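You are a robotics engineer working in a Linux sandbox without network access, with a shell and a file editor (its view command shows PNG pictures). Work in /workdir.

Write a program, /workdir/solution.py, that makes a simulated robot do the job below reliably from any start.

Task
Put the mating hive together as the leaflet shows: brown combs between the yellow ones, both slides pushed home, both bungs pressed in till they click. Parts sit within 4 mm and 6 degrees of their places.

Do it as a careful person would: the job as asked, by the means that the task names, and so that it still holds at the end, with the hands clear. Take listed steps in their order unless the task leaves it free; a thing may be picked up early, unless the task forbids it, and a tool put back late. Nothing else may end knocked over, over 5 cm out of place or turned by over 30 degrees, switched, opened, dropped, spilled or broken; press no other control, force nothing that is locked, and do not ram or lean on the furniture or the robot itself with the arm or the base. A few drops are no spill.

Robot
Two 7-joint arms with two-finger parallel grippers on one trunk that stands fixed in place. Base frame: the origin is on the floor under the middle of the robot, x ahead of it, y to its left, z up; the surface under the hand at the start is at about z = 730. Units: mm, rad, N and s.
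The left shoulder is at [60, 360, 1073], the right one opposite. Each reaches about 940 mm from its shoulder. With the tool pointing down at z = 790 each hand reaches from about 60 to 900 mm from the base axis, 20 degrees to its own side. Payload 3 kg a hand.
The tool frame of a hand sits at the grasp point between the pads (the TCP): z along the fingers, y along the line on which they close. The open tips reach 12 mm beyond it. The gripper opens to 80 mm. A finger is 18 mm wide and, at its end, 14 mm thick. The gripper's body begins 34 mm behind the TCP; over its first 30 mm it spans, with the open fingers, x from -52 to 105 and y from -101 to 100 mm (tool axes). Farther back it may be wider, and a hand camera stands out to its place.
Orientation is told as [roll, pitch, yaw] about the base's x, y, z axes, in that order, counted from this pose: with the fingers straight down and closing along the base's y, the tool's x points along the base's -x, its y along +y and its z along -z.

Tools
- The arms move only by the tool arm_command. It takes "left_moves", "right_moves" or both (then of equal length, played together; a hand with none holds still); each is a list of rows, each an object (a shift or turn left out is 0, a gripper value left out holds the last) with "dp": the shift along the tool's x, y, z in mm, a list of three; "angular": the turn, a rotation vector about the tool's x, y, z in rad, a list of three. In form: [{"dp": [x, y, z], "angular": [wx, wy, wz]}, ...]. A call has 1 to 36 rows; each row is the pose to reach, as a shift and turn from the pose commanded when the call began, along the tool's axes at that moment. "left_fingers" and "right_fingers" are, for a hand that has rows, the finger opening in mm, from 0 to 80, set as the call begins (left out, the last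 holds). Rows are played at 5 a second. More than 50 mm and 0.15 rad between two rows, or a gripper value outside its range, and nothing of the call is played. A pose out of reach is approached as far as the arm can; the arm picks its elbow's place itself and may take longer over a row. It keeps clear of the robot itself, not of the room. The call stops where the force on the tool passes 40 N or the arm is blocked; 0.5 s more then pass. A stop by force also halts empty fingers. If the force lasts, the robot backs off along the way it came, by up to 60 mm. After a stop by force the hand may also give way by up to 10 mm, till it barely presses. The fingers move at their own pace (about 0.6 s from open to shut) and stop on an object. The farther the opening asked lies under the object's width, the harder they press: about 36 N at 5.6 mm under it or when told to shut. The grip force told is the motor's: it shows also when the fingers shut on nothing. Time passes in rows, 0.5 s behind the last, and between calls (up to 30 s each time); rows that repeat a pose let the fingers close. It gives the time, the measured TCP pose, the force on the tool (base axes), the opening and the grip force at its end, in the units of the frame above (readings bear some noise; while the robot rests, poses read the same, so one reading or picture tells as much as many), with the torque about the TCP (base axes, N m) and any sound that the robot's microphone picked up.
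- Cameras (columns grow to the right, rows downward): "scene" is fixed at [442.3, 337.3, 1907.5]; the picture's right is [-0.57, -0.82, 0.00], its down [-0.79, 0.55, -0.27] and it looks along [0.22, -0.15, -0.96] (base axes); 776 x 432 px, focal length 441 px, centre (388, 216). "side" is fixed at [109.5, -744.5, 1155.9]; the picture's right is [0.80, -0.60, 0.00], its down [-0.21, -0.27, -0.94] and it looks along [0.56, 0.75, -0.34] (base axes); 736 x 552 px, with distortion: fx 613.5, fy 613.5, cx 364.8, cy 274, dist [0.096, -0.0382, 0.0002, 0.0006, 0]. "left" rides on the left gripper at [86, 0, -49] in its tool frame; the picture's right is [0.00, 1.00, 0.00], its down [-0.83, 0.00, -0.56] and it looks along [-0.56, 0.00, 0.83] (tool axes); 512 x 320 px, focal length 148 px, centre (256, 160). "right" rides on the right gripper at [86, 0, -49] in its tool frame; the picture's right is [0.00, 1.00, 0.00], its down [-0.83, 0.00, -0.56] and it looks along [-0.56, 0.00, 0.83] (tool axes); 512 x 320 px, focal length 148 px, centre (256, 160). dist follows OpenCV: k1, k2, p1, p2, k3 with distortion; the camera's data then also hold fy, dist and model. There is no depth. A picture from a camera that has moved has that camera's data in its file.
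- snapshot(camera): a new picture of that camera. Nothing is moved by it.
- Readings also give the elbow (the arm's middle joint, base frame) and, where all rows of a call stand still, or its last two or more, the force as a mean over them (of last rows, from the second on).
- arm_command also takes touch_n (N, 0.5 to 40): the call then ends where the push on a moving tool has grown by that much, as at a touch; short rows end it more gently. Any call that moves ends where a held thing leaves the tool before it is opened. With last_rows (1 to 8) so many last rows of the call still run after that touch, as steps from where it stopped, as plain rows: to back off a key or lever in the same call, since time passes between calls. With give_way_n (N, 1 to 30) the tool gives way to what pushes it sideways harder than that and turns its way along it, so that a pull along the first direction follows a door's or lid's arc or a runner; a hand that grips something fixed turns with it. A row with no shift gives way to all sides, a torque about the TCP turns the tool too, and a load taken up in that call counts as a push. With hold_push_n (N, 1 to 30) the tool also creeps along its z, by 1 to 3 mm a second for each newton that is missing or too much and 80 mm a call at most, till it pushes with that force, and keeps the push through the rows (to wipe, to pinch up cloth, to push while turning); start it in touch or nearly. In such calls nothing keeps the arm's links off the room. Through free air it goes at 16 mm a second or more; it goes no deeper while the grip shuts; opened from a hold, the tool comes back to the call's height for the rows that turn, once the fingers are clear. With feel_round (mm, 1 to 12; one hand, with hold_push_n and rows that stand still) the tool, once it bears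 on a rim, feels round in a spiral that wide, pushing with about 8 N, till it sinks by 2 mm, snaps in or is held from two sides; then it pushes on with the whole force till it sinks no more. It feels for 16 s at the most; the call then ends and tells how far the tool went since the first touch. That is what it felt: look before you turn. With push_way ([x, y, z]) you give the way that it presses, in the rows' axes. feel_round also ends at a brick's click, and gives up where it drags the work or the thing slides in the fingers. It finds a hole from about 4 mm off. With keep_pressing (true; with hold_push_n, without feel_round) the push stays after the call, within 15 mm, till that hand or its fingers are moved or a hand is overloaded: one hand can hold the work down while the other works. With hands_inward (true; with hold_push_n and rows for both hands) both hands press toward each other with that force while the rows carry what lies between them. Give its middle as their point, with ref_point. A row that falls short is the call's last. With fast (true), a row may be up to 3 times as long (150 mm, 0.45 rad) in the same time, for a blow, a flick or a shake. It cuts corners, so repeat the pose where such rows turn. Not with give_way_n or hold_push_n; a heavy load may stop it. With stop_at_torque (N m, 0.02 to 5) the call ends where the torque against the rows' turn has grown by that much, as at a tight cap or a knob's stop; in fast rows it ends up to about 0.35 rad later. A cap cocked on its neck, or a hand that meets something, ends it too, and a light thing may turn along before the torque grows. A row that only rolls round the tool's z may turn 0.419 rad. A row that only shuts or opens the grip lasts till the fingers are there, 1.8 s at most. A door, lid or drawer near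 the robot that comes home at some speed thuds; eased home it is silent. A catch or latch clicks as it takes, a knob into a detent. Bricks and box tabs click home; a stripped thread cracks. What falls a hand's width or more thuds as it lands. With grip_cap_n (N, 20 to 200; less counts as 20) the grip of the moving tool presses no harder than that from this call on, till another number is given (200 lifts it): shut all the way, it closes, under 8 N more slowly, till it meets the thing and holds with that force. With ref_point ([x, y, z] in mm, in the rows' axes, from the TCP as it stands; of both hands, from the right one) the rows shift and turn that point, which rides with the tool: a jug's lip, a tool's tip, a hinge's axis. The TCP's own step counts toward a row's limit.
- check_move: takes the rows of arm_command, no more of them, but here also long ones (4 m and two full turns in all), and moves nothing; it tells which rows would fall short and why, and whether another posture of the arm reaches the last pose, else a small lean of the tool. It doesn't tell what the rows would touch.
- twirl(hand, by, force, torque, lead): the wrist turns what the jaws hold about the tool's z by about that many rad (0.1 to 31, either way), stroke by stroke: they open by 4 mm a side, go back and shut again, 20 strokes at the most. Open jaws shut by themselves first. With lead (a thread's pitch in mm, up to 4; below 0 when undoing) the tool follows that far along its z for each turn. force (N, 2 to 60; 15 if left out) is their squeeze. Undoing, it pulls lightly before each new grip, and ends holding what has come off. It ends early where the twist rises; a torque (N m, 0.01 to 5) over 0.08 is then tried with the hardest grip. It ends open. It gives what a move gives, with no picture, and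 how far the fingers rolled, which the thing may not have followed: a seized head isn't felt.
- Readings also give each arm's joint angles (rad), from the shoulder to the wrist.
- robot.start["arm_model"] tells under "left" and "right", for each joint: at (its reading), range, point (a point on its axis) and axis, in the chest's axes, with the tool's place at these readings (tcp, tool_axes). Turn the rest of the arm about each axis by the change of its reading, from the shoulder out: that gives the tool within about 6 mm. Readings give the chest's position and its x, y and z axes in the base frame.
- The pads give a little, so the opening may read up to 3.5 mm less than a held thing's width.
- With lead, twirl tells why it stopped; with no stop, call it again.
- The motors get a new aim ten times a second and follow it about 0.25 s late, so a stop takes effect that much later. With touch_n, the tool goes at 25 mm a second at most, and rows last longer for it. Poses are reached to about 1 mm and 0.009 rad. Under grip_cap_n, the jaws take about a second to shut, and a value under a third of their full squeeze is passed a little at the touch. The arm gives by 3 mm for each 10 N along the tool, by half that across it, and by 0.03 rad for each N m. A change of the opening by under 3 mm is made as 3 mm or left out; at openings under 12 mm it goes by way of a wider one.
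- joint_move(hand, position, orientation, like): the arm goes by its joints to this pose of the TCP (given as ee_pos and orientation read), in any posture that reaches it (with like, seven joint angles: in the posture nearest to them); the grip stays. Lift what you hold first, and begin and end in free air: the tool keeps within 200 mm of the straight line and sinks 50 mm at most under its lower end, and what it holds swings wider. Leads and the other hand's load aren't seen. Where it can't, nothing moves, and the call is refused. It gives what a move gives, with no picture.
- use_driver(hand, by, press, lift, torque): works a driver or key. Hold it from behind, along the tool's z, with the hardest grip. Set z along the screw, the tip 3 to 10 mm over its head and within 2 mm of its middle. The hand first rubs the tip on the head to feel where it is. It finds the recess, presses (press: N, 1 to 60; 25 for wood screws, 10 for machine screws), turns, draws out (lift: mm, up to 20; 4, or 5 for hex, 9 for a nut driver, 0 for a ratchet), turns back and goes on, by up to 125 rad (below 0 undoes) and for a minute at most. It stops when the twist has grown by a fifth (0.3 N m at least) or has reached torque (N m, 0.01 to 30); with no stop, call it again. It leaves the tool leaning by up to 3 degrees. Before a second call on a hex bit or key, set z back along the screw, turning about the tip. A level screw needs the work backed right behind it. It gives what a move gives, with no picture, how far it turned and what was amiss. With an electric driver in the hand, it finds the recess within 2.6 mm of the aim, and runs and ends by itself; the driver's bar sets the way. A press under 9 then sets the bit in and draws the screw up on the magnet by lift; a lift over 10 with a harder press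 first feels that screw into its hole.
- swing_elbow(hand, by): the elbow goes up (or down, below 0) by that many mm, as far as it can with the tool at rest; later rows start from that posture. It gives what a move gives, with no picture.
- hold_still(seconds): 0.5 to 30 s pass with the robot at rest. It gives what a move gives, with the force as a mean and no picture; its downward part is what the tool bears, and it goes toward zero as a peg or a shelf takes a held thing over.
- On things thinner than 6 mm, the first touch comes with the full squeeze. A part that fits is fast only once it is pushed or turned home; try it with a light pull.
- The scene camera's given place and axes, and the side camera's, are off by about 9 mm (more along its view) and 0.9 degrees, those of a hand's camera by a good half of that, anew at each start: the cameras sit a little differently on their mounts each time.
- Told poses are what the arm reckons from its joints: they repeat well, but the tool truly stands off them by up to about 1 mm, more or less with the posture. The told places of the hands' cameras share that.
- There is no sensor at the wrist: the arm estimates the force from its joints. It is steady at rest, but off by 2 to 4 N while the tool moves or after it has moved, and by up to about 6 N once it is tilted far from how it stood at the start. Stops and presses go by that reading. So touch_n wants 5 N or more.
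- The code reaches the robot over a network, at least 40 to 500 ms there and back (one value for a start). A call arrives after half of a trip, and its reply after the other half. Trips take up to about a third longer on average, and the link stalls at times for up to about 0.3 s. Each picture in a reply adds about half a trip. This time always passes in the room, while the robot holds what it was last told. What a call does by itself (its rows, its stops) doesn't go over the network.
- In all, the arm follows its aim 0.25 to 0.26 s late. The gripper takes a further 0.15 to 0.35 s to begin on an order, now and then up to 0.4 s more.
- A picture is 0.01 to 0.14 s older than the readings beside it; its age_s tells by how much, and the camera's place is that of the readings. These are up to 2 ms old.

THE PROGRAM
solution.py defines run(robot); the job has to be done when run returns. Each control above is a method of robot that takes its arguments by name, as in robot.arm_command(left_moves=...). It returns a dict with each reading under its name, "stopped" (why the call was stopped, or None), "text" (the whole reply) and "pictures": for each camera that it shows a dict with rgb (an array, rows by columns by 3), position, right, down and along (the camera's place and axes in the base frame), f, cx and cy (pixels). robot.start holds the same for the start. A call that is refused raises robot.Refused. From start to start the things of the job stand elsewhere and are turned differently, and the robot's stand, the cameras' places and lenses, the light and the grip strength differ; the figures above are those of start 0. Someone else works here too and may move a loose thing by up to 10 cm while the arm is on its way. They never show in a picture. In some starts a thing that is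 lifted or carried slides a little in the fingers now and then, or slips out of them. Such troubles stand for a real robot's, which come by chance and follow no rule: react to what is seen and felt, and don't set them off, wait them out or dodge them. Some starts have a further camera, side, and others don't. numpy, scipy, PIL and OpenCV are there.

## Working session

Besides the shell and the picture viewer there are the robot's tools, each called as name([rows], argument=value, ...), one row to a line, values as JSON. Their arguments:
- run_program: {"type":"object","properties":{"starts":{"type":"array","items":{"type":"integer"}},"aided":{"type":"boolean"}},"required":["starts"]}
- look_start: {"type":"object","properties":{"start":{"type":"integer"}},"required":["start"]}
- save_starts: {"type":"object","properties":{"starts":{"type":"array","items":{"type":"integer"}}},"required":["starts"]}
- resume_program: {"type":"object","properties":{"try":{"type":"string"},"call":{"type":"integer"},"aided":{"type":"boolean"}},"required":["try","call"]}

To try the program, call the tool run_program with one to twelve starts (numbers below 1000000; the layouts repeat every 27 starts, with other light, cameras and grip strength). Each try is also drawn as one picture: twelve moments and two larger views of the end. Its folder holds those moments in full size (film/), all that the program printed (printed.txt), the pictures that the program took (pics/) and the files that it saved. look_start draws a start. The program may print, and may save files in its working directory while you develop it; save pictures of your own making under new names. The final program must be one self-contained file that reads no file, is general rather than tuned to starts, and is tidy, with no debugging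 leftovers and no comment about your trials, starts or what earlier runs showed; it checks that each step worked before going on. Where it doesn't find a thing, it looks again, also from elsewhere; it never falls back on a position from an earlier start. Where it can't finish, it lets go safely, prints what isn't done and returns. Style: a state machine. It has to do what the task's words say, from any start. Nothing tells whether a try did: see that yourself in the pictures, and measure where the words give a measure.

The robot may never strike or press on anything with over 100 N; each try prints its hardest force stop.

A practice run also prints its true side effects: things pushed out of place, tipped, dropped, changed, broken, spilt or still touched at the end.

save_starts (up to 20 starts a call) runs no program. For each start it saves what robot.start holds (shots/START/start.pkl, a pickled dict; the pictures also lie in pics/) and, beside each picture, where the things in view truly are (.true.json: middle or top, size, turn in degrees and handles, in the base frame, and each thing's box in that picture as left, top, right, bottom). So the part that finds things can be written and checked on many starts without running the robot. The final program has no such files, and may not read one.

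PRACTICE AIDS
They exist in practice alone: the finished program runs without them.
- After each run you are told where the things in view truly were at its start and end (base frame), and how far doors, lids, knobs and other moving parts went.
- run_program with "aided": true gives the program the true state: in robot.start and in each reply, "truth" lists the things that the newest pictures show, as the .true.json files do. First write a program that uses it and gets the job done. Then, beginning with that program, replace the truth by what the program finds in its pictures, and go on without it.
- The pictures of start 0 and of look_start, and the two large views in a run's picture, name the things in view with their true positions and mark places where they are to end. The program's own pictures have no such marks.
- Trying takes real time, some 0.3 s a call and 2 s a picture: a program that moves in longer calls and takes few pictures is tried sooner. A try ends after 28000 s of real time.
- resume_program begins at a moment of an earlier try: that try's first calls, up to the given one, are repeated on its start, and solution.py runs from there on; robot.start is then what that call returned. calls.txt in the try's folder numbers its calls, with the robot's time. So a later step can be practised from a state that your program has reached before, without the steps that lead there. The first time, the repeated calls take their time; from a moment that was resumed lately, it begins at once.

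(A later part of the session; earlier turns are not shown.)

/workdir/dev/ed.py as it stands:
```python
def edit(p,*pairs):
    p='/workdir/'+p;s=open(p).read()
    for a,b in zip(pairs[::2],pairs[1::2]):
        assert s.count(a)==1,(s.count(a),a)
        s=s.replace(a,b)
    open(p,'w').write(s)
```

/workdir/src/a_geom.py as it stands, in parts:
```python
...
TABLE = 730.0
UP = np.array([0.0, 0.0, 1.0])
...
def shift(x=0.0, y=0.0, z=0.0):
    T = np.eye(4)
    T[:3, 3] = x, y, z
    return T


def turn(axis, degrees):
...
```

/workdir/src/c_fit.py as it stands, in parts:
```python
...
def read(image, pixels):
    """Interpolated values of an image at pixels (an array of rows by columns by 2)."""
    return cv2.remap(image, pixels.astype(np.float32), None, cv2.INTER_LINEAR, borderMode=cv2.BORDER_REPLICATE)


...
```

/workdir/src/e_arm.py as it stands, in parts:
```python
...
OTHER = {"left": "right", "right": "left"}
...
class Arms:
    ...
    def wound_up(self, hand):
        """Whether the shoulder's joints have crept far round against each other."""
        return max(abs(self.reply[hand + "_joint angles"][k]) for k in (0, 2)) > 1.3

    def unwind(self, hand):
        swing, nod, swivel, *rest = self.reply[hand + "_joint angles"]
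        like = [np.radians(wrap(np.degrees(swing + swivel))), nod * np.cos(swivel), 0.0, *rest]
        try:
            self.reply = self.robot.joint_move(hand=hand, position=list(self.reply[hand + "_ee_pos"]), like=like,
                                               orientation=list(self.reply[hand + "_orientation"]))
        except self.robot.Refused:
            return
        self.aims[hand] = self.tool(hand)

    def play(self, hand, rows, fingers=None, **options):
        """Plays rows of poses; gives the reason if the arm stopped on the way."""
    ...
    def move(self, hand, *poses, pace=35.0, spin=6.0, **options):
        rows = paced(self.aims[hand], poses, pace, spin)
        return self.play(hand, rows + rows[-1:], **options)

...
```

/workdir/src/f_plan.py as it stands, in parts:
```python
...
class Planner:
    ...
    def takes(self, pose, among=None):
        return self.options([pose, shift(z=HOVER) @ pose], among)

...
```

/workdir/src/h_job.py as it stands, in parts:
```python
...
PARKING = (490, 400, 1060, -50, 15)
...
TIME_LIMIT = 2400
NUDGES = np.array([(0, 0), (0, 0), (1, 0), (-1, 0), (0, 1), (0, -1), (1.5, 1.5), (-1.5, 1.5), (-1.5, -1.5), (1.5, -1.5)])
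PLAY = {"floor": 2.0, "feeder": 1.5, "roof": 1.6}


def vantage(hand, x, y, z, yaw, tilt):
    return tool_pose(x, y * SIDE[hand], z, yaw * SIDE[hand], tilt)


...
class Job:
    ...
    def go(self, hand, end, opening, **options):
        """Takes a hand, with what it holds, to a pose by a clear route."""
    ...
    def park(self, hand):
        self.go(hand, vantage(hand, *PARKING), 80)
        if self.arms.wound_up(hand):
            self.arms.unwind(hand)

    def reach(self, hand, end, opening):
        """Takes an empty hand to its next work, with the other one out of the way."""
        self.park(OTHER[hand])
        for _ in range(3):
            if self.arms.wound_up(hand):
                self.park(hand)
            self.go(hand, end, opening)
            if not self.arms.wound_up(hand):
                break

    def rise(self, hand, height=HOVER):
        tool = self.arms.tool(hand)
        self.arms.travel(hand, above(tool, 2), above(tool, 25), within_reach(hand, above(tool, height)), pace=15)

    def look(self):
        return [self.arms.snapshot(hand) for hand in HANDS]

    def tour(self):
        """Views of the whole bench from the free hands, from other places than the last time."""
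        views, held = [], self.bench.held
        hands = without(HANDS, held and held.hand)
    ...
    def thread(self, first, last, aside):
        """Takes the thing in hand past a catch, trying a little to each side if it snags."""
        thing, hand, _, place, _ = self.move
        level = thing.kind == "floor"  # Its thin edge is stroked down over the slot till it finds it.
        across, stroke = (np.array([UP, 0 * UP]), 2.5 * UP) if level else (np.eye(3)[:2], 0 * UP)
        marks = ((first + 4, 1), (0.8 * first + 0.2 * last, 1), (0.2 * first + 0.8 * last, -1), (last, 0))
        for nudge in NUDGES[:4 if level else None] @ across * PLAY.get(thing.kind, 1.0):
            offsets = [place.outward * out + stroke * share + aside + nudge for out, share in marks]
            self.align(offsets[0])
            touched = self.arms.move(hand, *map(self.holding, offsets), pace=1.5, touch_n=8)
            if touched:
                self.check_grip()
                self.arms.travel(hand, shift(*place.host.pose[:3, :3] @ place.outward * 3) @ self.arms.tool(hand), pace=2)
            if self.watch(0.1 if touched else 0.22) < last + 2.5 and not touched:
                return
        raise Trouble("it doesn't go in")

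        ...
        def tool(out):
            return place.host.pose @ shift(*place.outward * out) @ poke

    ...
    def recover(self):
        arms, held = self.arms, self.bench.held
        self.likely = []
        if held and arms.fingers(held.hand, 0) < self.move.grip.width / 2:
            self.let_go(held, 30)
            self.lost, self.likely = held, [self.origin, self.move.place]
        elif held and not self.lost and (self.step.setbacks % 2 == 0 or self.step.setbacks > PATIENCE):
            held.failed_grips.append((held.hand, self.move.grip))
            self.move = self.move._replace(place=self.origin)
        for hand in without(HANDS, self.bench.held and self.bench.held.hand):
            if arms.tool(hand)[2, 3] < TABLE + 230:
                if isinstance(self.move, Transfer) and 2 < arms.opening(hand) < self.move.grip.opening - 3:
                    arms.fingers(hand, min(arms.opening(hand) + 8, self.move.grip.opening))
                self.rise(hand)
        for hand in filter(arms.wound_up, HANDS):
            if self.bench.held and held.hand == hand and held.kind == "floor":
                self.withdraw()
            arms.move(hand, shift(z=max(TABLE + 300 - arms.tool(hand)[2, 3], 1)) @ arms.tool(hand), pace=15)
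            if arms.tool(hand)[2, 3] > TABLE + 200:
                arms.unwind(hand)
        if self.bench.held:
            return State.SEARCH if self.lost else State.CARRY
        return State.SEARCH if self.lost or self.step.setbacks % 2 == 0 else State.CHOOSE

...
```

```bash
cd /workdir && cp -r src src_bak_3 && python - <<'E'
exec(open('dev/ed.py').read())
edit('src/e_arm.py','''    def unwind(self, hand):
        swing, nod''','''    def raise_elbow(self, hand):
        """With the elbow back and out to the side, the shoulder would wind itself up on the next long reach."""
        _, nod, swivel, *_ = self.reply[hand + "_joint angles"]
        if nod < 0 and abs(np.sin(nod) * np.sin(swivel)) > 0.28 and not self.wound_up(hand):
            self.reply = self.robot.swing_elbow(hand=hand, by=45)
            self.aims[hand] = self.tool(hand)

    def unwind(self, hand):
        """Changes to the plain posture for the present pose; gives whether that was possible."""
        swing, nod''','''        except self.robot.Refused:
            return
        self.aims[hand] = self.tool(hand)
''','''        except self.robot.Refused:
            return False
        self.aims[hand] = self.tool(hand)
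        return True
''')
edit('src/h_job.py','''            self.arms.unwind(hand)

    def reach(self, hand, end, opening):
        """Takes an empty hand to its next work, with the other one out of the way."""
        self.park(OTHER[hand])
        for _ in range(3):
            if self.arms.wound_up(hand):
                self.park(hand)
            self.go(hand, end, opening)
            if not self.arms.wound_up(hand):
                break
''','''            self.arms.unwind(hand)
        self.arms.raise_elbow(hand)

    def unwind(self, hand):
        """Has a wound-up arm change its posture, high up and as much nearer to its shoulder as that takes."""
        arms = self.arms
        high = shift(z=max(TABLE + 300 - arms.tool(hand)[2, 3], 1)) @ arms.tool(hand)
        inward = (vantage(hand, *PARKING) - high)[:3, 3] * [1, 1, 0]
        for share in (0, 0.3, 0.6):
            arms.move(hand, shift(*inward * share) @ high, pace=15)
            if arms.tool(hand)[2, 3] < TABLE + 200 or arms.unwind(hand):
                break

    def reach(self, hand, end, opening):
        """Takes an empty hand to its next work, with the other one out of the way."""
        self.park(OTHER[hand])
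        self.go(hand, end, opening)
        if self.arms.wound_up(hand):
            self.unwind(hand)
            self.go(hand, end, opening)
        self.arms.raise_elbow(hand)
''','''            arms.move(hand, shift(z=max(TABLE + 300 - arms.tool(hand)[2, 3], 1)) @ arms.tool(hand), pace=15)
            if arms.tool(hand)[2, 3] > TABLE + 200:
                arms.unwind(hand)
''','''            self.unwind(hand)
''','''NUDGES = np.array([(0, 0), (0, 0), (1, 0), (-1, 0), (0, 1), (0, -1), (1.5, 1.5), (-1.5, 1.5), (-1.5, -1.5), (1.5, -1.5)])
PLAY = {"floor": 2.0, "feeder": 1.5, "roof": 1.6}
''','''NUDGES = np.array([(0, 0), (0, 0), (1, 0), (-1, 0), (0, 1), (0, -1), (1, 1), (-1, 1), (-1, -1), (1, -1),
                   (2, 0), (-2, 0), (0, 2), (0, -2)])
PLAY = {"floor": 2.0, "feeder": 1.7, "roof": 1.9}
''','''        across, stroke = (np.array([UP, 0 * UP]), 2.5 * UP) if level else (np.eye(3)[:2], 0 * UP)
''','''        across = np.array([UP, 0 * UP]) if level else turn("z", 25 * self.step.setbacks)[:2, :3]
        stroke = 2.5 * UP * level
''','PLAY.get(thing.kind, 1.0)','PLAY.get(thing.kind, 1.4)')
E
dev/lg 033_start112 150 120 | cut -c1-190
```

```text
RECOVER [queen grid] #202 308s cpu36
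   TRUE [(grid, [728.0, -31.0, 895.0], -95.0, 3)]
     #204 310s r 4r {fingers: 0.0} [726.6, -30.6, 938.3] F[0.7, 0.5, -1.8] op4.1  
CARRY [queen grid] #204 310s cpu36
     #205 313s r 8r  [726.3, -30.7, 960.4] F[1.0, 1.1, 0.0] op4.1  
     #206 314s r 2r  [728.0, -29.4, 963.3] F[2.2, 1.8, -1.3] op4.1  
INSERT [queen grid] #206 314s cpu36
   see v[207, 208] grid(held) m0.76 w0.68 n155 g0.7 d[ 0.7  0.2 -0.1] 1.2deg err[-1.4 -1.2 -1.2] yaw-95/-95 tilt2
   see v[207, 208] body m0.77 w0.70 n825 g1.2 d[-0.1  0.  -0. ] 0.0deg err[ 1.2 -0.9  0.5] yaw-94/-95 tilt0
     #209 316s r 8r {touch_n: 9} [728.3, -29.2, 941.6] F[1.0, 2.5, -3.5] op4.1  
     #210 317s r 2r {touch_n: 9} [728.3, -29.2, 941.7] F[0.9, 2.4, -3.4] op4.1  
   see v[211, 212] grid(held) m0.73 w0.67 n152 g0.7 d[-0.  0. -0.] 0.0deg err[-1.  -1.  -1.8] yaw-94/-95 tilt1
   see v[211, 212] body m0.77 w0.70 n882 g1.1 d[ 0.1  0.1 -0. ] 0.0deg err[ 1.3 -0.8  0.5] yaw-94/-95 tilt0
     #213 321s r 11r {touch_n: 8} [729.5, -28.5, 934.4] F[1.6, 0.9, -0.6] op4.1 [stopped in row 11 (right hand): TOUCH] 
     #214 322s r 4r  [729.2, -28.6, 937.6] F[1.0, -0.4, -1.7] op4.1  
   see v[215, 216] grid(held) m0.73 w0.63 n152 g0.7 d[0. 0. 0.] 0.0deg err[-0.8 -1.3 -1.9] yaw-95/-95 tilt2
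   see v[215, 216] body m0.77 w0.71 n882 g1.1 d[-0.2 -0.1  0. ] 0.0deg err[ 1.2 -0.9  0.6] yaw-94/-95 tilt0
     #217 324s r 3r {touch_n: 9} [728.8, -28.7, 941.1] F[0.7, 0.8, -1.3] op4.1  
   see v[218, 219] grid(held) m0.73 w0.65 n152 g0.7 d[ 0.  0. -0.] 0.0deg err[-1.2 -0.4 -1.4] yaw-95/-95 tilt2
   see v[218, 219] body m0.77 w0.71 n877 g1.1 d[ 0.1  0.2 -0.1] 0.0deg err[ 1.3 -0.6  0.5] yaw-94/-95 tilt0
     #220 327s r 11r {touch_n: 8} [728.8, -28.7, 934.2] F[-0.1, 0.2, 5.1] op4.1  
   see v[221, 222] grid(held) m0.74 w0.64 n146 g0.7 d[-0.  0.  0.] 0.0deg err[-0.9 -0.6 -1.3] yaw-94/-95 tilt2
   see v[221, 222] body m0.76 w0.70 n890 g1.0 d[ 0.1 -0.2  0. ] 0.1deg err[ 1.4 -0.9  0.5] yaw-94/-95 tilt0
     #223 329s r 4r {touch_n: 9} [728.6, -29.7, 937.5] F[1.3, -0.7, -1.0] op4.1  
   see v[224, 225] grid(held) m0.73 w0.65 n150 g0.7 d[ 0.  0. -0.] 0.0deg err[-0.9 -0.4 -2. ] yaw-94/-95 tilt1
   see v[224, 225] body m0.77 w0.70 n884 g1.1 d[ 0.  0. -0.] 0.0deg err[ 1.4 -0.8  0.5] yaw-94/-95 tilt0
     #226 330s r 3r {touch_n: 9} [728.2, -31.2, 941.9] F[-1.0, 1.5, 0.2] op4.1  
   see v[227, 228] grid(held) m0.75 w0.66 n152 g0.7 d[-0.  0. -0.] 0.0deg err[-1.3 -0.9 -1.6] yaw-94/-95 tilt1
   see v[227, 228] body m0.77 w0.71 n874 g1.1 d[-0.2 -0.2  0. ] 0.0deg err[ 1.2 -1.   0.5] yaw-94/-95 tilt0
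     #229 334s r 11r {touch_n: 8} [728.4, -30.1, 933.8] F[0.2, 1.3, 5.9] op4.1  
   see v[230, 231] grid(held) m0.74 w0.65 n147 g0.7 d[0. 0. 0.] 0.0deg err[-1.3 -0.9 -1.7] yaw-94/-95 tilt2
   see v[230, 231] body m0.77 w0.70 n891 g1.0 d[ 0.1  0.1 -0. ] 0.0deg err[ 1.3 -0.9  0.5] yaw-94/-95 tilt0
     #232 336s r 5r {touch_n: 9} [728.1, -28.3, 938.0] F[0.4, 0.8, -1.8] op4.1  
   see v[233, 234] grid(held) m0.74 w0.63 n151 g0.7 d[-0.  0. -0.] 0.0deg err[-1.4 -1.2 -1.5] yaw-95/-95 tilt1
   see v[233, 234] body m0.77 w0.71 n887 g1.1 d[-0. -0. -0.] 0.0deg err[ 2.3 -0.9  0.5] yaw-94/-95 tilt0
     #235 338s r 3r {touch_n: 9} [729.0, -28.2, 942.3] F[1.4, 0.0, -1.9] op4.1  
   see v[236, 237] grid(held) m0.73 w0.66 n151 g0.7 d[0. 0. 0.] 0.0deg err[-1.2 -0.9 -2.2] yaw-95/-95 tilt2
   see v[236, 237] body m0.77 w0.71 n876 g1.1 d[ 0.2 -0.   0. ] 0.0deg err[ 2.4 -0.9  0.5] yaw-94/-95 tilt0
     #238 341s r 11r {touch_n: 8} [729.5, -27.8, 933.7] F[2.8, 1.3, 4.2] op4.1  
   see v[239, 240] grid(held) m0.73 w0.65 n147 g0.7 d[-0.  0.  0.] 0.0deg err[-2.3 -0.5 -1.8] yaw-95/-95 tilt2
   see v[239, 240] body m0.77 w0.71 n879 g1.0 d[-0.1 -0.1 -0. ] 0.0deg err[ 2.3 -1.   0.5] yaw-94/-95 tilt0
     #241 343s r 5r {touch_n: 9} [729.8, -29.4, 938.2] F[1.3, 1.1, -2.1] op4.1  
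   see v[242, 243] grid(held) m0.74 w0.62 n152 g0.7 d[ 0.  0. -0.] 0.0deg err[-1.7 -1.2 -2.3] yaw-94/-95 tilt2
   see v[242, 243] body m0.77 w0.71 n881 g1.1 d[0.  0.1 0.1] 0.0deg err[ 2.3 -0.9  0.5] yaw-94/-95 tilt0
     #244 345s r 3r {touch_n: 9} [729.4, -29.3, 942.0] F[1.2, 0.3, -2.7] op4.1  
   see v[245, 246] grid(held) m0.74 w0.63 n152 g0.7 d[0. 0. 0.] 0.0deg err[-2.1 -1.1 -1.5] yaw-94/-95 tilt2
   see v[245, 246] body m0.77 w0.71 n878 g1.1 d[-0.1  0.  -0. ] 0.0deg err[ 2.2 -0.9  0.5] yaw-94/-95 tilt0
     #247 348s r 11r {touch_n: 8} [730.0, -28.9, 933.6] F[1.3, 1.2, 3.0] op4.1  
   see v[248, 249] grid(held) m0.74 w0.63 n146 g0.7 d[0. 0. 0.] 0.0deg err[-1.9 -0.9 -1.9] yaw-95/-95 tilt2
   see v[248, 249] body m0.77 w0.71 n873 g1.0 d[0.1 0.1 0. ] 0.0deg err[ 1.3 -0.8  0.5] yaw-94/-95 tilt0
     #250 350s r 5r {touch_n: 9} [727.1, -28.7, 938.7] F[-0.2, -0.3, -1.0] op4.1  
   see v[251, 252] grid(held) m0.73 w0.63 n150 g0.7 d[-0.  0.  0.] 0.0deg err[-1.3 -0.3 -1.8] yaw-95/-95 tilt2
   see v[251, 252] body m0.77 w0.70 n885 g1.1 d[-0.2  0.2  0. ] 0.1deg err[ 2.2 -0.6  0.5] yaw-94/-95 tilt0
     #253 351s r 2r {touch_n: 9} [727.0, -28.9, 939.8] F[-0.5, -0.4, -1.7] op4.1  
   see v[254, 255] grid(held) m0.74 w0.61 n151 g0.7 d[ 0.  0. -0.] 0.0deg err[-1.4 -0.5 -1.7] yaw-95/-95 tilt2
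   see v[254, 255] body m0.77 w0.70 n885 g1.1 d[ 0.1 -0.4 -0. ] 0.0deg err[ 2.2 -1.   0.5] yaw-94/-95 tilt0
     #256 355s r 11r {touch_n: 8} [727.2, -28.5, 933.1] F[-0.2, 0.6, 5.0] op4.1  
   see v[257, 258] grid(held) m0.73 w0.63 n148 g0.7 d[ 0.  0. -0.] 0.0deg err[-1.5 -0.4 -1.4] yaw-94/-95 tilt3
   see v[257, 258] body m0.77 w0.71 n892 g1.0 d[-0.   0.3  0. ] 0.0deg err[ 2.2 -0.7  0.5] yaw-94/-95 tilt0
     #259 357s r 6r {touch_n: 9} [729.3, -30.5, 939.4] F[-0.1, 2.5, -1.0] op4.1  
   see v[260, 261] grid(held) m0.73 w0.59 n152 g0.7 d[ 0.  0. -0.] 0.0deg err[-1.9 -0.5 -2.1] yaw-95/-95 tilt2
   see v[260, 261] body m0.77 w0.71 n873 g1.1 d[ 0.2 -0.2 -0. ] 0.0deg err[ 2.3 -0.9  0.5] yaw-94/-95 tilt0
     #262 360s r 11r {touch_n: 8} [730.1, -30.5, 933.6] F[0.8, 1.1, 0.2] op4.1 [stopped in row 11 (right hand): TOUCH] 
     #263 362s r 4r  [730.2, -30.4, 936.8] F[0.7, -0.3, -1.7] op4.1  
   see v[264, 265] grid(held) m0.71 w0.59 n151 g0.7 d[ 0.  0. -0.] 0.0deg err[-1.7 -0.4 -1.7] yaw-95/-95 tilt3
   see v[264, 265] body m0.77 w0.72 n879 g1.1 d[-0.1 -0.  -0. ] 0.0deg err[ 2.2 -1.   0.5] yaw-94/-95 tilt0
     #266 363s r 4r {touch_n: 9} [730.1, -27.7, 940.8] F[0.9, -1.4, -3.4] op4.1  
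   see v[267, 268] grid(held) m0.72 w0.63 n151 g0.7 d[0. 0. 0.] 0.0deg err[-1.8 -0.7 -1.7] yaw-95/-95 tilt3
   see v[267, 268] body m0.77 w0.72 n874 g1.1 d[0.  0.3 0. ] 0.0deg err[ 1.3 -0.7  0.5] yaw-94/-95 tilt0
     #269 367s r 11r {touch_n: 8} [730.4, -27.2, 933.3] F[1.2, 0.7, -0.8] op4.1 [stopped in row 11 (right hand): TOUCH] 
     #270 368s r 4r  [730.3, -27.3, 936.6] F[2.1, 1.6, -2.0] op4.1  
   see v[271, 272] grid(held) m0.70 w0.61 n151 g0.7 d[-0. -0.  0.] 0.0deg err[-1.7 -1.1 -1.9] yaw-95/-95 tilt3
   see v[271, 272] body m0.77 w0.71 n876 g1.1 d[ 0.1 -0.1  0. ] 0.0deg err[ 1.3 -0.8  0.5] yaw-94/-95 tilt0
     #273 370s r 4r {touch_n: 9} [728.0, -27.0, 941.2] F[-0.7, 1.6, -0.4] op4.1  
   see v[274, 275] grid(held) m0.71 w0.62 n152 g0.7 d[-0. -0. -0.] 0.0deg err[-2.  -0.8 -1.3] yaw-95/-95 tilt3
   see v[274, 275] body m0.77 w0.71 n879 g1.1 d[-0.2 -0.1 -0. ] 0.0deg err[ 1.1 -1.   0.5] yaw-94/-95 tilt0
     #276 373s r 11r {touch_n: 8} [727.2, -27.5, 932.9] F[-0.7, 1.6, 1.0] op4.1  
   see v[277, 278] grid(held) m0.73 w0.63 n149 g0.7 d[-0. -0. -0.] 0.0deg err[-2.6 -1.3 -1.6] yaw-95/-95 tilt3
   see v[277, 278] body m0.77 w0.70 n892 g1.0 d[ 0.1 -0.  -0. ] 0.0deg err[ 1.3 -1.   0.5] yaw-94/-95 tilt0
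     #279 375s r 20r {touch_n: 10} [727.5, -27.0, 931.9] F[2.6, 2.0, -1.8] op4.1 [stopped in row 4 (right hand): TOUCH] 
queen grid: the right arm stopped: stopped in row 4 (right hand): the force on the tool changed by as much as was asked; the commanded pose now lies on the rows line, as far along as the too
RECOVER [queen grid] #279 375s cpu42
   TRUE [(grid, [730.0, -27.0, 889.0], -95.0, 4)]
     #281 376s r 4r {fingers: 0.0} [727.0, -27.3, 932.1] F[0.3, 1.4, -1.0] op4.1  
CARRY [queen grid] #281 376s cpu42
     #282 379s r 8r  [727.1, -27.6, 954.5] F[-0.8, 1.5, -0.9] op4.1  
     #283 383s r 17r  [622.5, -194.5, 862.1] F[0.0, 0.0, 0.2] op4.1  
INSERT [queen grid] #283 383s cpu42
   see v[284, 285] grid(held) m0.77 w0.62 n119 g0.6 d[ 3.9  0.9 -0.5] 2.5deg err[ 0.1 -2.1 -2. ] yaw-96/-97 tilt5
   see v[284, 285] block m0.74 w0.66 n257 g1.1 d[-0.3 -0.4 -0. ] 0.1deg err[-0.8 -0.5 -0.2] yaw-97/-97 tilt0
     #286 385s r 5r {touch_n: 9} [620.8, -195.0, 856.4] F[2.8, 1.1, -0.5] op4.1  
     #287 386s r 2r {touch_n: 9} [620.7, -194.9, 855.3] F[2.3, 1.6, -0.3] op4.1  
   see v[288, 289] grid(held) m0.70 w0.63 n119 g0.6 d[ 0.  0. -0.] 0.0deg err[ 0.8 -2.2 -1.8] yaw-97/-97 tilt5
   see v[288, 289] block m0.74 w0.67 n268 g1.0 d[-0.1 -0.1  0. ] 0.1deg err[-0.9 -0.6 -0.2] yaw-96/-97 tilt0
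     #290 388s r 10r {touch_n: 8} [621.4, -195.5, 850.9] F[2.6, 0.4, -0.3] op4.1 [stopped in row 8 (right hand): TOUCH] 
     #291 390s r 4r  [620.6, -194.4, 854.0] F[0.5, 1.3, -1.1] op4.1  
   see v[292, 293] grid(held) m0.72 w0.63 n123 g0.6 d[-0.  0.  0.] 0.0deg err[ 0.1 -2.  -1.1] yaw-96/-97 tilt5
   see v[292, 293] block m0.74 w0.67 n264 g1.0 d[ 0. -0. -0.] 0.1deg err[-0.9 -0.6 -0.2] yaw-96/-97 tilt0
     #294 391s r 2r {touch_n: 9} [620.9, -194.5, 855.6] F[-0.3, 2.2, -0.6] op4.1  
   see v[295, 296] grid(held) m0.63 w0.57 n119 g0.6 d[ 0. -0.  0.] 0.0deg err[ 1.1 -1.8 -1.5] yaw-96/-96 tilt5
   see v[295, 296] block m0.74 w0.67 n266 g1.0 d[-0.  -0.1  0. ] 0.0deg err[-0.9 -0.7 -0.2] yaw-96/-97 tilt0
     #297 393s r 10r {touch_n: 8} [621.2, -194.8, 850.9] F[1.7, 1.3, 0.4] op4.1 [stopped in row 8 (right hand): TOUCH] 
     #298 395s r 5r  [621.3, -194.7, 853.6] F[1.5, 1.4, -0.4] op4.1  
   see v[299, 300] grid(held) m0.68 w0.64 n121 g0.6 d[-0.  0. -0.] 0.0deg err[ 1.  -2.  -1.5] yaw-96/-96 tilt5
   see v[299, 300] block m0.71 w0.62 n265 g1.0 d[-0.1 -0.  -0. ] 0.0deg err[-1.1 -0.7 -0.2] yaw-96/-97 tilt0
     #301 396s r 2r {touch_n: 9} [621.1, -195.8, 855.6] F[0.8, 2.0, -1.2] op4.1  
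   see v[302, 303] grid(held) m0.76 w0.64 n119 g0.6 d[0. 0. 0.] 0.0deg err[ 1.5 -1.3 -1.5] yaw-96/-97 tilt5
   see v[302, 303] block m0.74 w0.66 n284 g1.1 d[ 0.1  0.  -0. ] 0.1deg err[-1.  -0.7 -0.2] yaw-96/-97 tilt0
     #304 399s r 10r {touch_n: 8} [621.3, -196.4, 846.0] F[2.1, 0.9, -1.5] op4.1  
   see v[305, 306] grid(held) m0.77 w0.53 n82 g0.5 d[-0.  0.  0.] 0.0deg err[ 0.7 -1.9 -2.1] yaw-96/-97 tilt5
   see v[305, 306] block m0.72 w0.60 n243 g1.0 d[-0.2  0.   0. ] 0.1deg err[-1.2 -0.6 -0.2] yaw-96/-97 tilt0
     #307 401s r 5r {touch_n: 10} [620.9, -194.7, 837.5] F[0.3, 1.1, -0.9] op4.1  
     #308 404s r 10r {touch_n: 7} [621.4, -194.5, 831.7] F[1.7, 1.1, 3.3] op4.1  
RELEASE [queen grid] #308 404s cpu43
     #309 406s r 4r {fingers: 24.0} [621.1, -194.7, 830.1] F[1.0, 0.6, 0.3] op24.1  
     #310 407s r 6r  [621.0, -195.1, 875.0] F[2.0, 1.4, -1.6] op24.1  
CHECK [queen grid] #310 407s cpu43
   see v[311, 312] block m0.74 w0.66 n281 g1.2 d[0.4 1.1 0. ] 0.0deg err[-0.8 -0.5 -0.1] yaw-96/-97 tilt0
   see v[311, 312] grid m0.64 w0.52 n100 g0.8 d[-0.9 -0.4  0.1] 1.4deg err[ 0.2 -5.3 -0.3] yaw-96/-97 tilt2
PLAN [queen grid] #312 407s cpu43
```

```bash
cd /workdir && python - <<'E'
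import glob,re,collections,numpy as np
W=collections.defaultdict(list);M=collections.defaultdict(list)
for f in sorted(glob.glob('runs/02[6-9]*/log.txt')+glob.glob('runs/03[0-3]*/log.txt')):
    inr=False
    for l in open(f):
        if re.match('[A-Z]{4,}',l): inr=l.startswith('REVIEW')
        elif inr:
            m=re.match(r'   see v\S+ \S+ (\w+) m(\S+) w(\S+) n(\d+)',l)
            if m: W[m[1]].append((float(m[3]),float(m[2]),int(m[4]),f[5:-8]))
            m=re.match(r'   miss (\w+) out (\S+) aside (\S+) deg (\S+) (\w+)',l)
            if m: M[m[1]].append((float(m[2]),float(m[3]),float(m[4]),m[5],f[5:-8]))
for k,v in W.items(): print(k,len(v),sorted(v)[:4])
for k,v in M.items():
    a=np.array([x[:3] for x in v]);print(k,len(v),'p99',np.percentile(abs(a),99,axis=0).round(1),[x for x in v if x[3]=='False'])
E
sed -n 120,203p src/c_fit.py
```

```text
body 502 [(0.34, 0.54, 189, '028_start55'), (0.35, 0.63, 241, '028_start55'), (0.36, 0.63, 237, '028_start55'), (0.38, 0.6, 228, '028_start55')]
floor 84 [(0.53, 0.74, 159, '028_start55'), (0.54, 0.7, 163, '032_start85'), (0.55, 0.74, 168, '032_start85'), (0.56, 0.73, 161, '028_start55')]
gate 84 [(0.42, 0.41, 7, '032_start87'), (0.5, 0.0, 0, '032_start77'), (0.5, 0.0, 0, '032_start85'), (0.5, 0.0, 0, '032_start87')]
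grid 33 [(0.36, 0.44, 70, '028_start72'), (0.37, 0.46, 74, '033_start119'), (0.37, 0.48, 70, '028_start65'), (0.37, 0.48, 74, '033_start114')]
feeder 33 [(0.59, 0.71, 156, '028_start72'), (0.6, 0.7, 155, '032_start74'), (0.6, 0.71, 155, '027_start5'), (0.6, 0.71, 156, '032_start89')]
comb 99 [(0.42, 0.69, 89, '027_start5'), (0.44, 0.7, 89, '028_start72'), (0.47, 0.7, 92, '032_start74'), (0.49, 0.74, 71, '026_start17')]
foundation 66 [(0.52, 0.76, 100, '028_start55'), (0.53, 0.74, 98, '032_start78'), (0.53, 0.77, 104, '033_start112'), (0.54, 0.71, 108, '032_start76')]
crown 78 [(0.6, 0.69, 318, '032_start85'), (0.6, 0.69, 320, '032_start85'), (0.61, 0.69, 320, '032_start85'), (0.61, 0.69, 336, '032_start89')]
bung 52 [(0.51, 0.61, 35, '032_start89'), (0.51, 0.7, 34, '027_start14'), (0.52, 0.64, 34, '027_start5'), (0.52, 0.65, 36, '028_start71')]
roof 25 [(0.38, 0.72, 474, '033_start109'), (0.56, 0.67, 470, '033_start110'), (0.56, 0.7, 450, '032_start77'), (0.59, 0.71, 452, '033_start117')]
floor 84 p99 [2.8 2.6 3.1] [(3.0, 1.8, 0.8, 'False', '028_start55'), (2.8, 1.8, 2.1, 'False', '028_start56'), (2.6, 0.7, 0.8, 'False', '028_start75')]
gate 84 p99 [6.1 2.1 0.8] [(4.3, 0.8, 0.2, 'False', '026_start17'), (14.6, 1.0, 0.3, 'False', '032_start87')]
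grid 33 p99 [12.   1.3  1.9] [(4.2, 1.0, 1.7, 'False', '026_start11'), (4.5, 1.2, 1.3, 'False', '026_start2'), (15.5, 0.4, 0.3, 'False', '033_start112')]
feeder 33 p99 [2.6 2.5 1.1] []
comb 99 p99 [0.7 2.2 1.1] []
foundation 66 p99 [0.8 2.6 1.9] [(-0.1, 5.0, 3.3, 'False', '032_start89')]
crown 26 p99 [1.  6.8 2.9] [(0.6, 2.9, 0.4, 'False', '032_start74'), (0.2, 3.6, 0.4, 'False', '032_start89'), (0.0, 4.1, 0.3, 'False', '033_start108'), (0.8, 7.3, 2.8, 'False', '033_start110'), (0.7, 4.5, 2.9, 'False', '033_start115'), (0.0, 5.1, 0.6, 'False', '033_start119')]
bung 52 p99 [0.4 0.8 0.6] []
roof 25 p99 [1.4 4.4 1.3] [(-1.0, 4.7, 1.3, 'False', '032_start77')]
        strength = np.linalg.norm(contrast, axis=2)
        expected = hue_weighted(TINTS[self.colours[1]] - TINTS[self.colours[0]])
        known = np.nan_to_num(np.linalg.norm(expected, axis=1)) > 0.2
        agree = np.einsum("nsc,nc->ns", unit(contrast), unit(np.nan_to_num(expected)))
        merit = strength / (strength + 0.15) * np.where(known[:, None], np.clip(0.55 + agree, 0.08, 1), 0.8)
        before, here, after = strength[:, :-2], strength[:, 1:-1], strength[:, 2:]
        merit = np.where((here > before) & (here >= after) & (here > 0.04), merit[:, 1:-1], 0)
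        place = steps[3:-3] + 0.25 * np.clip((before - after) / np.minimum(before - 2 * here + after, -1e-9), -1, 1)
        best = np.argsort(-merit, axis=1)[:, :5]
        self.merits, self.offsets = np.take_along_axis(merit, best, 1), np.take_along_axis(place, best, 1)

    def pull(self, blur):
        """How far each model edge should move across itself (px), how sure that is, and its slopes."""
        view, thing = self.view, self.thing
        to_camera = inverse(view.pose) @ view.place(thing)
        local = apply(to_camera, self.points)
        pixels = local[:, :2] / local[:, 2:] * view.f + view.centre
        misses = self.offsets - ((pixels - self.pixels) * self.across).sum(1, keepdims=True)
        odds = self.merits ** 2 * np.exp(-0.5 * (misses / blur) ** 2)
        total = odds.sum(1)
        miss = (odds * misses).sum(1) / (total + 1e-12)
        slope = np.c_[self.across, -(self.across * local[:, :2]).sum(1) / local[:, 2]] * view.f / local[:, 2:]
        own = slope @ to_camera[:3, :3]
        by_pose = np.c_[own, np.cross(self.points - thing.shape.middle, own)]
        return miss, self.trust * total / (total + 0.12), by_pose, -np.c_[slope, np.cross(local, slope)]


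def stiffness(pose, shift_spread, turn_spread):
    """A prior on a pose, in its own axes, from spreads (mm, degrees) along and about the outer axes."""
    axes = np.kron(np.eye(2), pose[:3, :3])
    spread = np.r_[np.broadcast_to(shift_spread, 3), np.radians(np.broadcast_to(turn_spread, 3))]
    return axes.T @ np.diag(spread ** -2.0) @ axes


def fit(priors, views, things, spans=(6, 3, 2), cameras=()):
    """Moves the things in priors (thing: stiffness), and the named cameras' mounts, onto the pictures' edges."""
    loose = list(priors)
    centres = [shift(*thing.shape.middle) for thing in loose]
    anchors = [inverse(thing.pose @ centre) for thing, centre in zip(loose, centres)]
    slot = {key: slice(6 * k, 6 * k + 6) for k, key in enumerate(loose + list(cameras))}
    mounts = views[0].mounts
    for span in spans:
        groups = [Edges(view, thing, things, span) for view in views for thing in loose]
        groups = [group for group in groups if len(group.index)]
        for blur in np.geomspace(span / 2, max(span / 5, 0.6), 6):
            A, b = np.zeros((6 * len(slot), 6 * len(slot))), np.zeros(6 * len(slot))
            for thing, anchor, centre in zip(loose, anchors, centres):
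                A[slot[thing], slot[thing]] = priors[thing]
                b[slot[thing]] = -priors[thing] @ untwist(anchor @ thing.pose @ centre)
            for camera in cameras:
                A[slot[camera], slot[camera]] = stiffness(np.eye(4), 5, 0.6)
                b[slot[camera]] = -A[slot[camera], slot[camera]] @ untwist(mounts[camera])
            for group in groups:
                miss, weight, slopes, by_camera = group.pull(blur)
                where = np.r_[slot[group.thing]]
                if group.view.camera in cameras:
                    slopes, where = np.c_[slopes, by_camera], np.r_[where, slot[group.view.camera]]
                weighted = slopes.T * weight / (2 * blur) ** 2
                A[np.ix_(where, where)] += weighted @ slopes
                b[where] += weighted @ miss
            step = np.linalg.solve(A, b)
            for thing, centre in zip(loose, centres):
                thing.pose = thing.pose @ centre @ twist(step[slot[thing]]) @ inverse(centre)
            for camera in cameras:
                mounts[camera] = mounts[camera] @ twist(step[slot[camera]])
    for thing in loose:
        grade(thing, [group for group in groups if group.thing is thing])


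def grade(thing, groups):
    """Notes how many of a thing's edges should show, what share of them does, that share for the worst direction,
    and how many millimetres a pixel covers there."""
    expected, met = np.zeros((2, 3, 3))
    sharpness = 1e-6
    for group in groups:
        _, weight, slopes, _ = group.pull(0.8)
        ways = unit(slopes[:, :3])
        expected += ways.T * group.trust @ ways
        met += ways.T * weight @ ways
        sharpness += weight @ (slopes[:, :3] ** 2).sum(1)
    thing.seen = np.trace(expected)
    thing.match = np.trace(met) / max(thing.seen, 8)
    thing.grain = np.sqrt(np.trace(met) / sharpness)
    thing.weakest = np.linalg.eigvals(np.linalg.solve(expected + 6 * np.eye(3), met + 3 * np.eye(3))).real.min()
```

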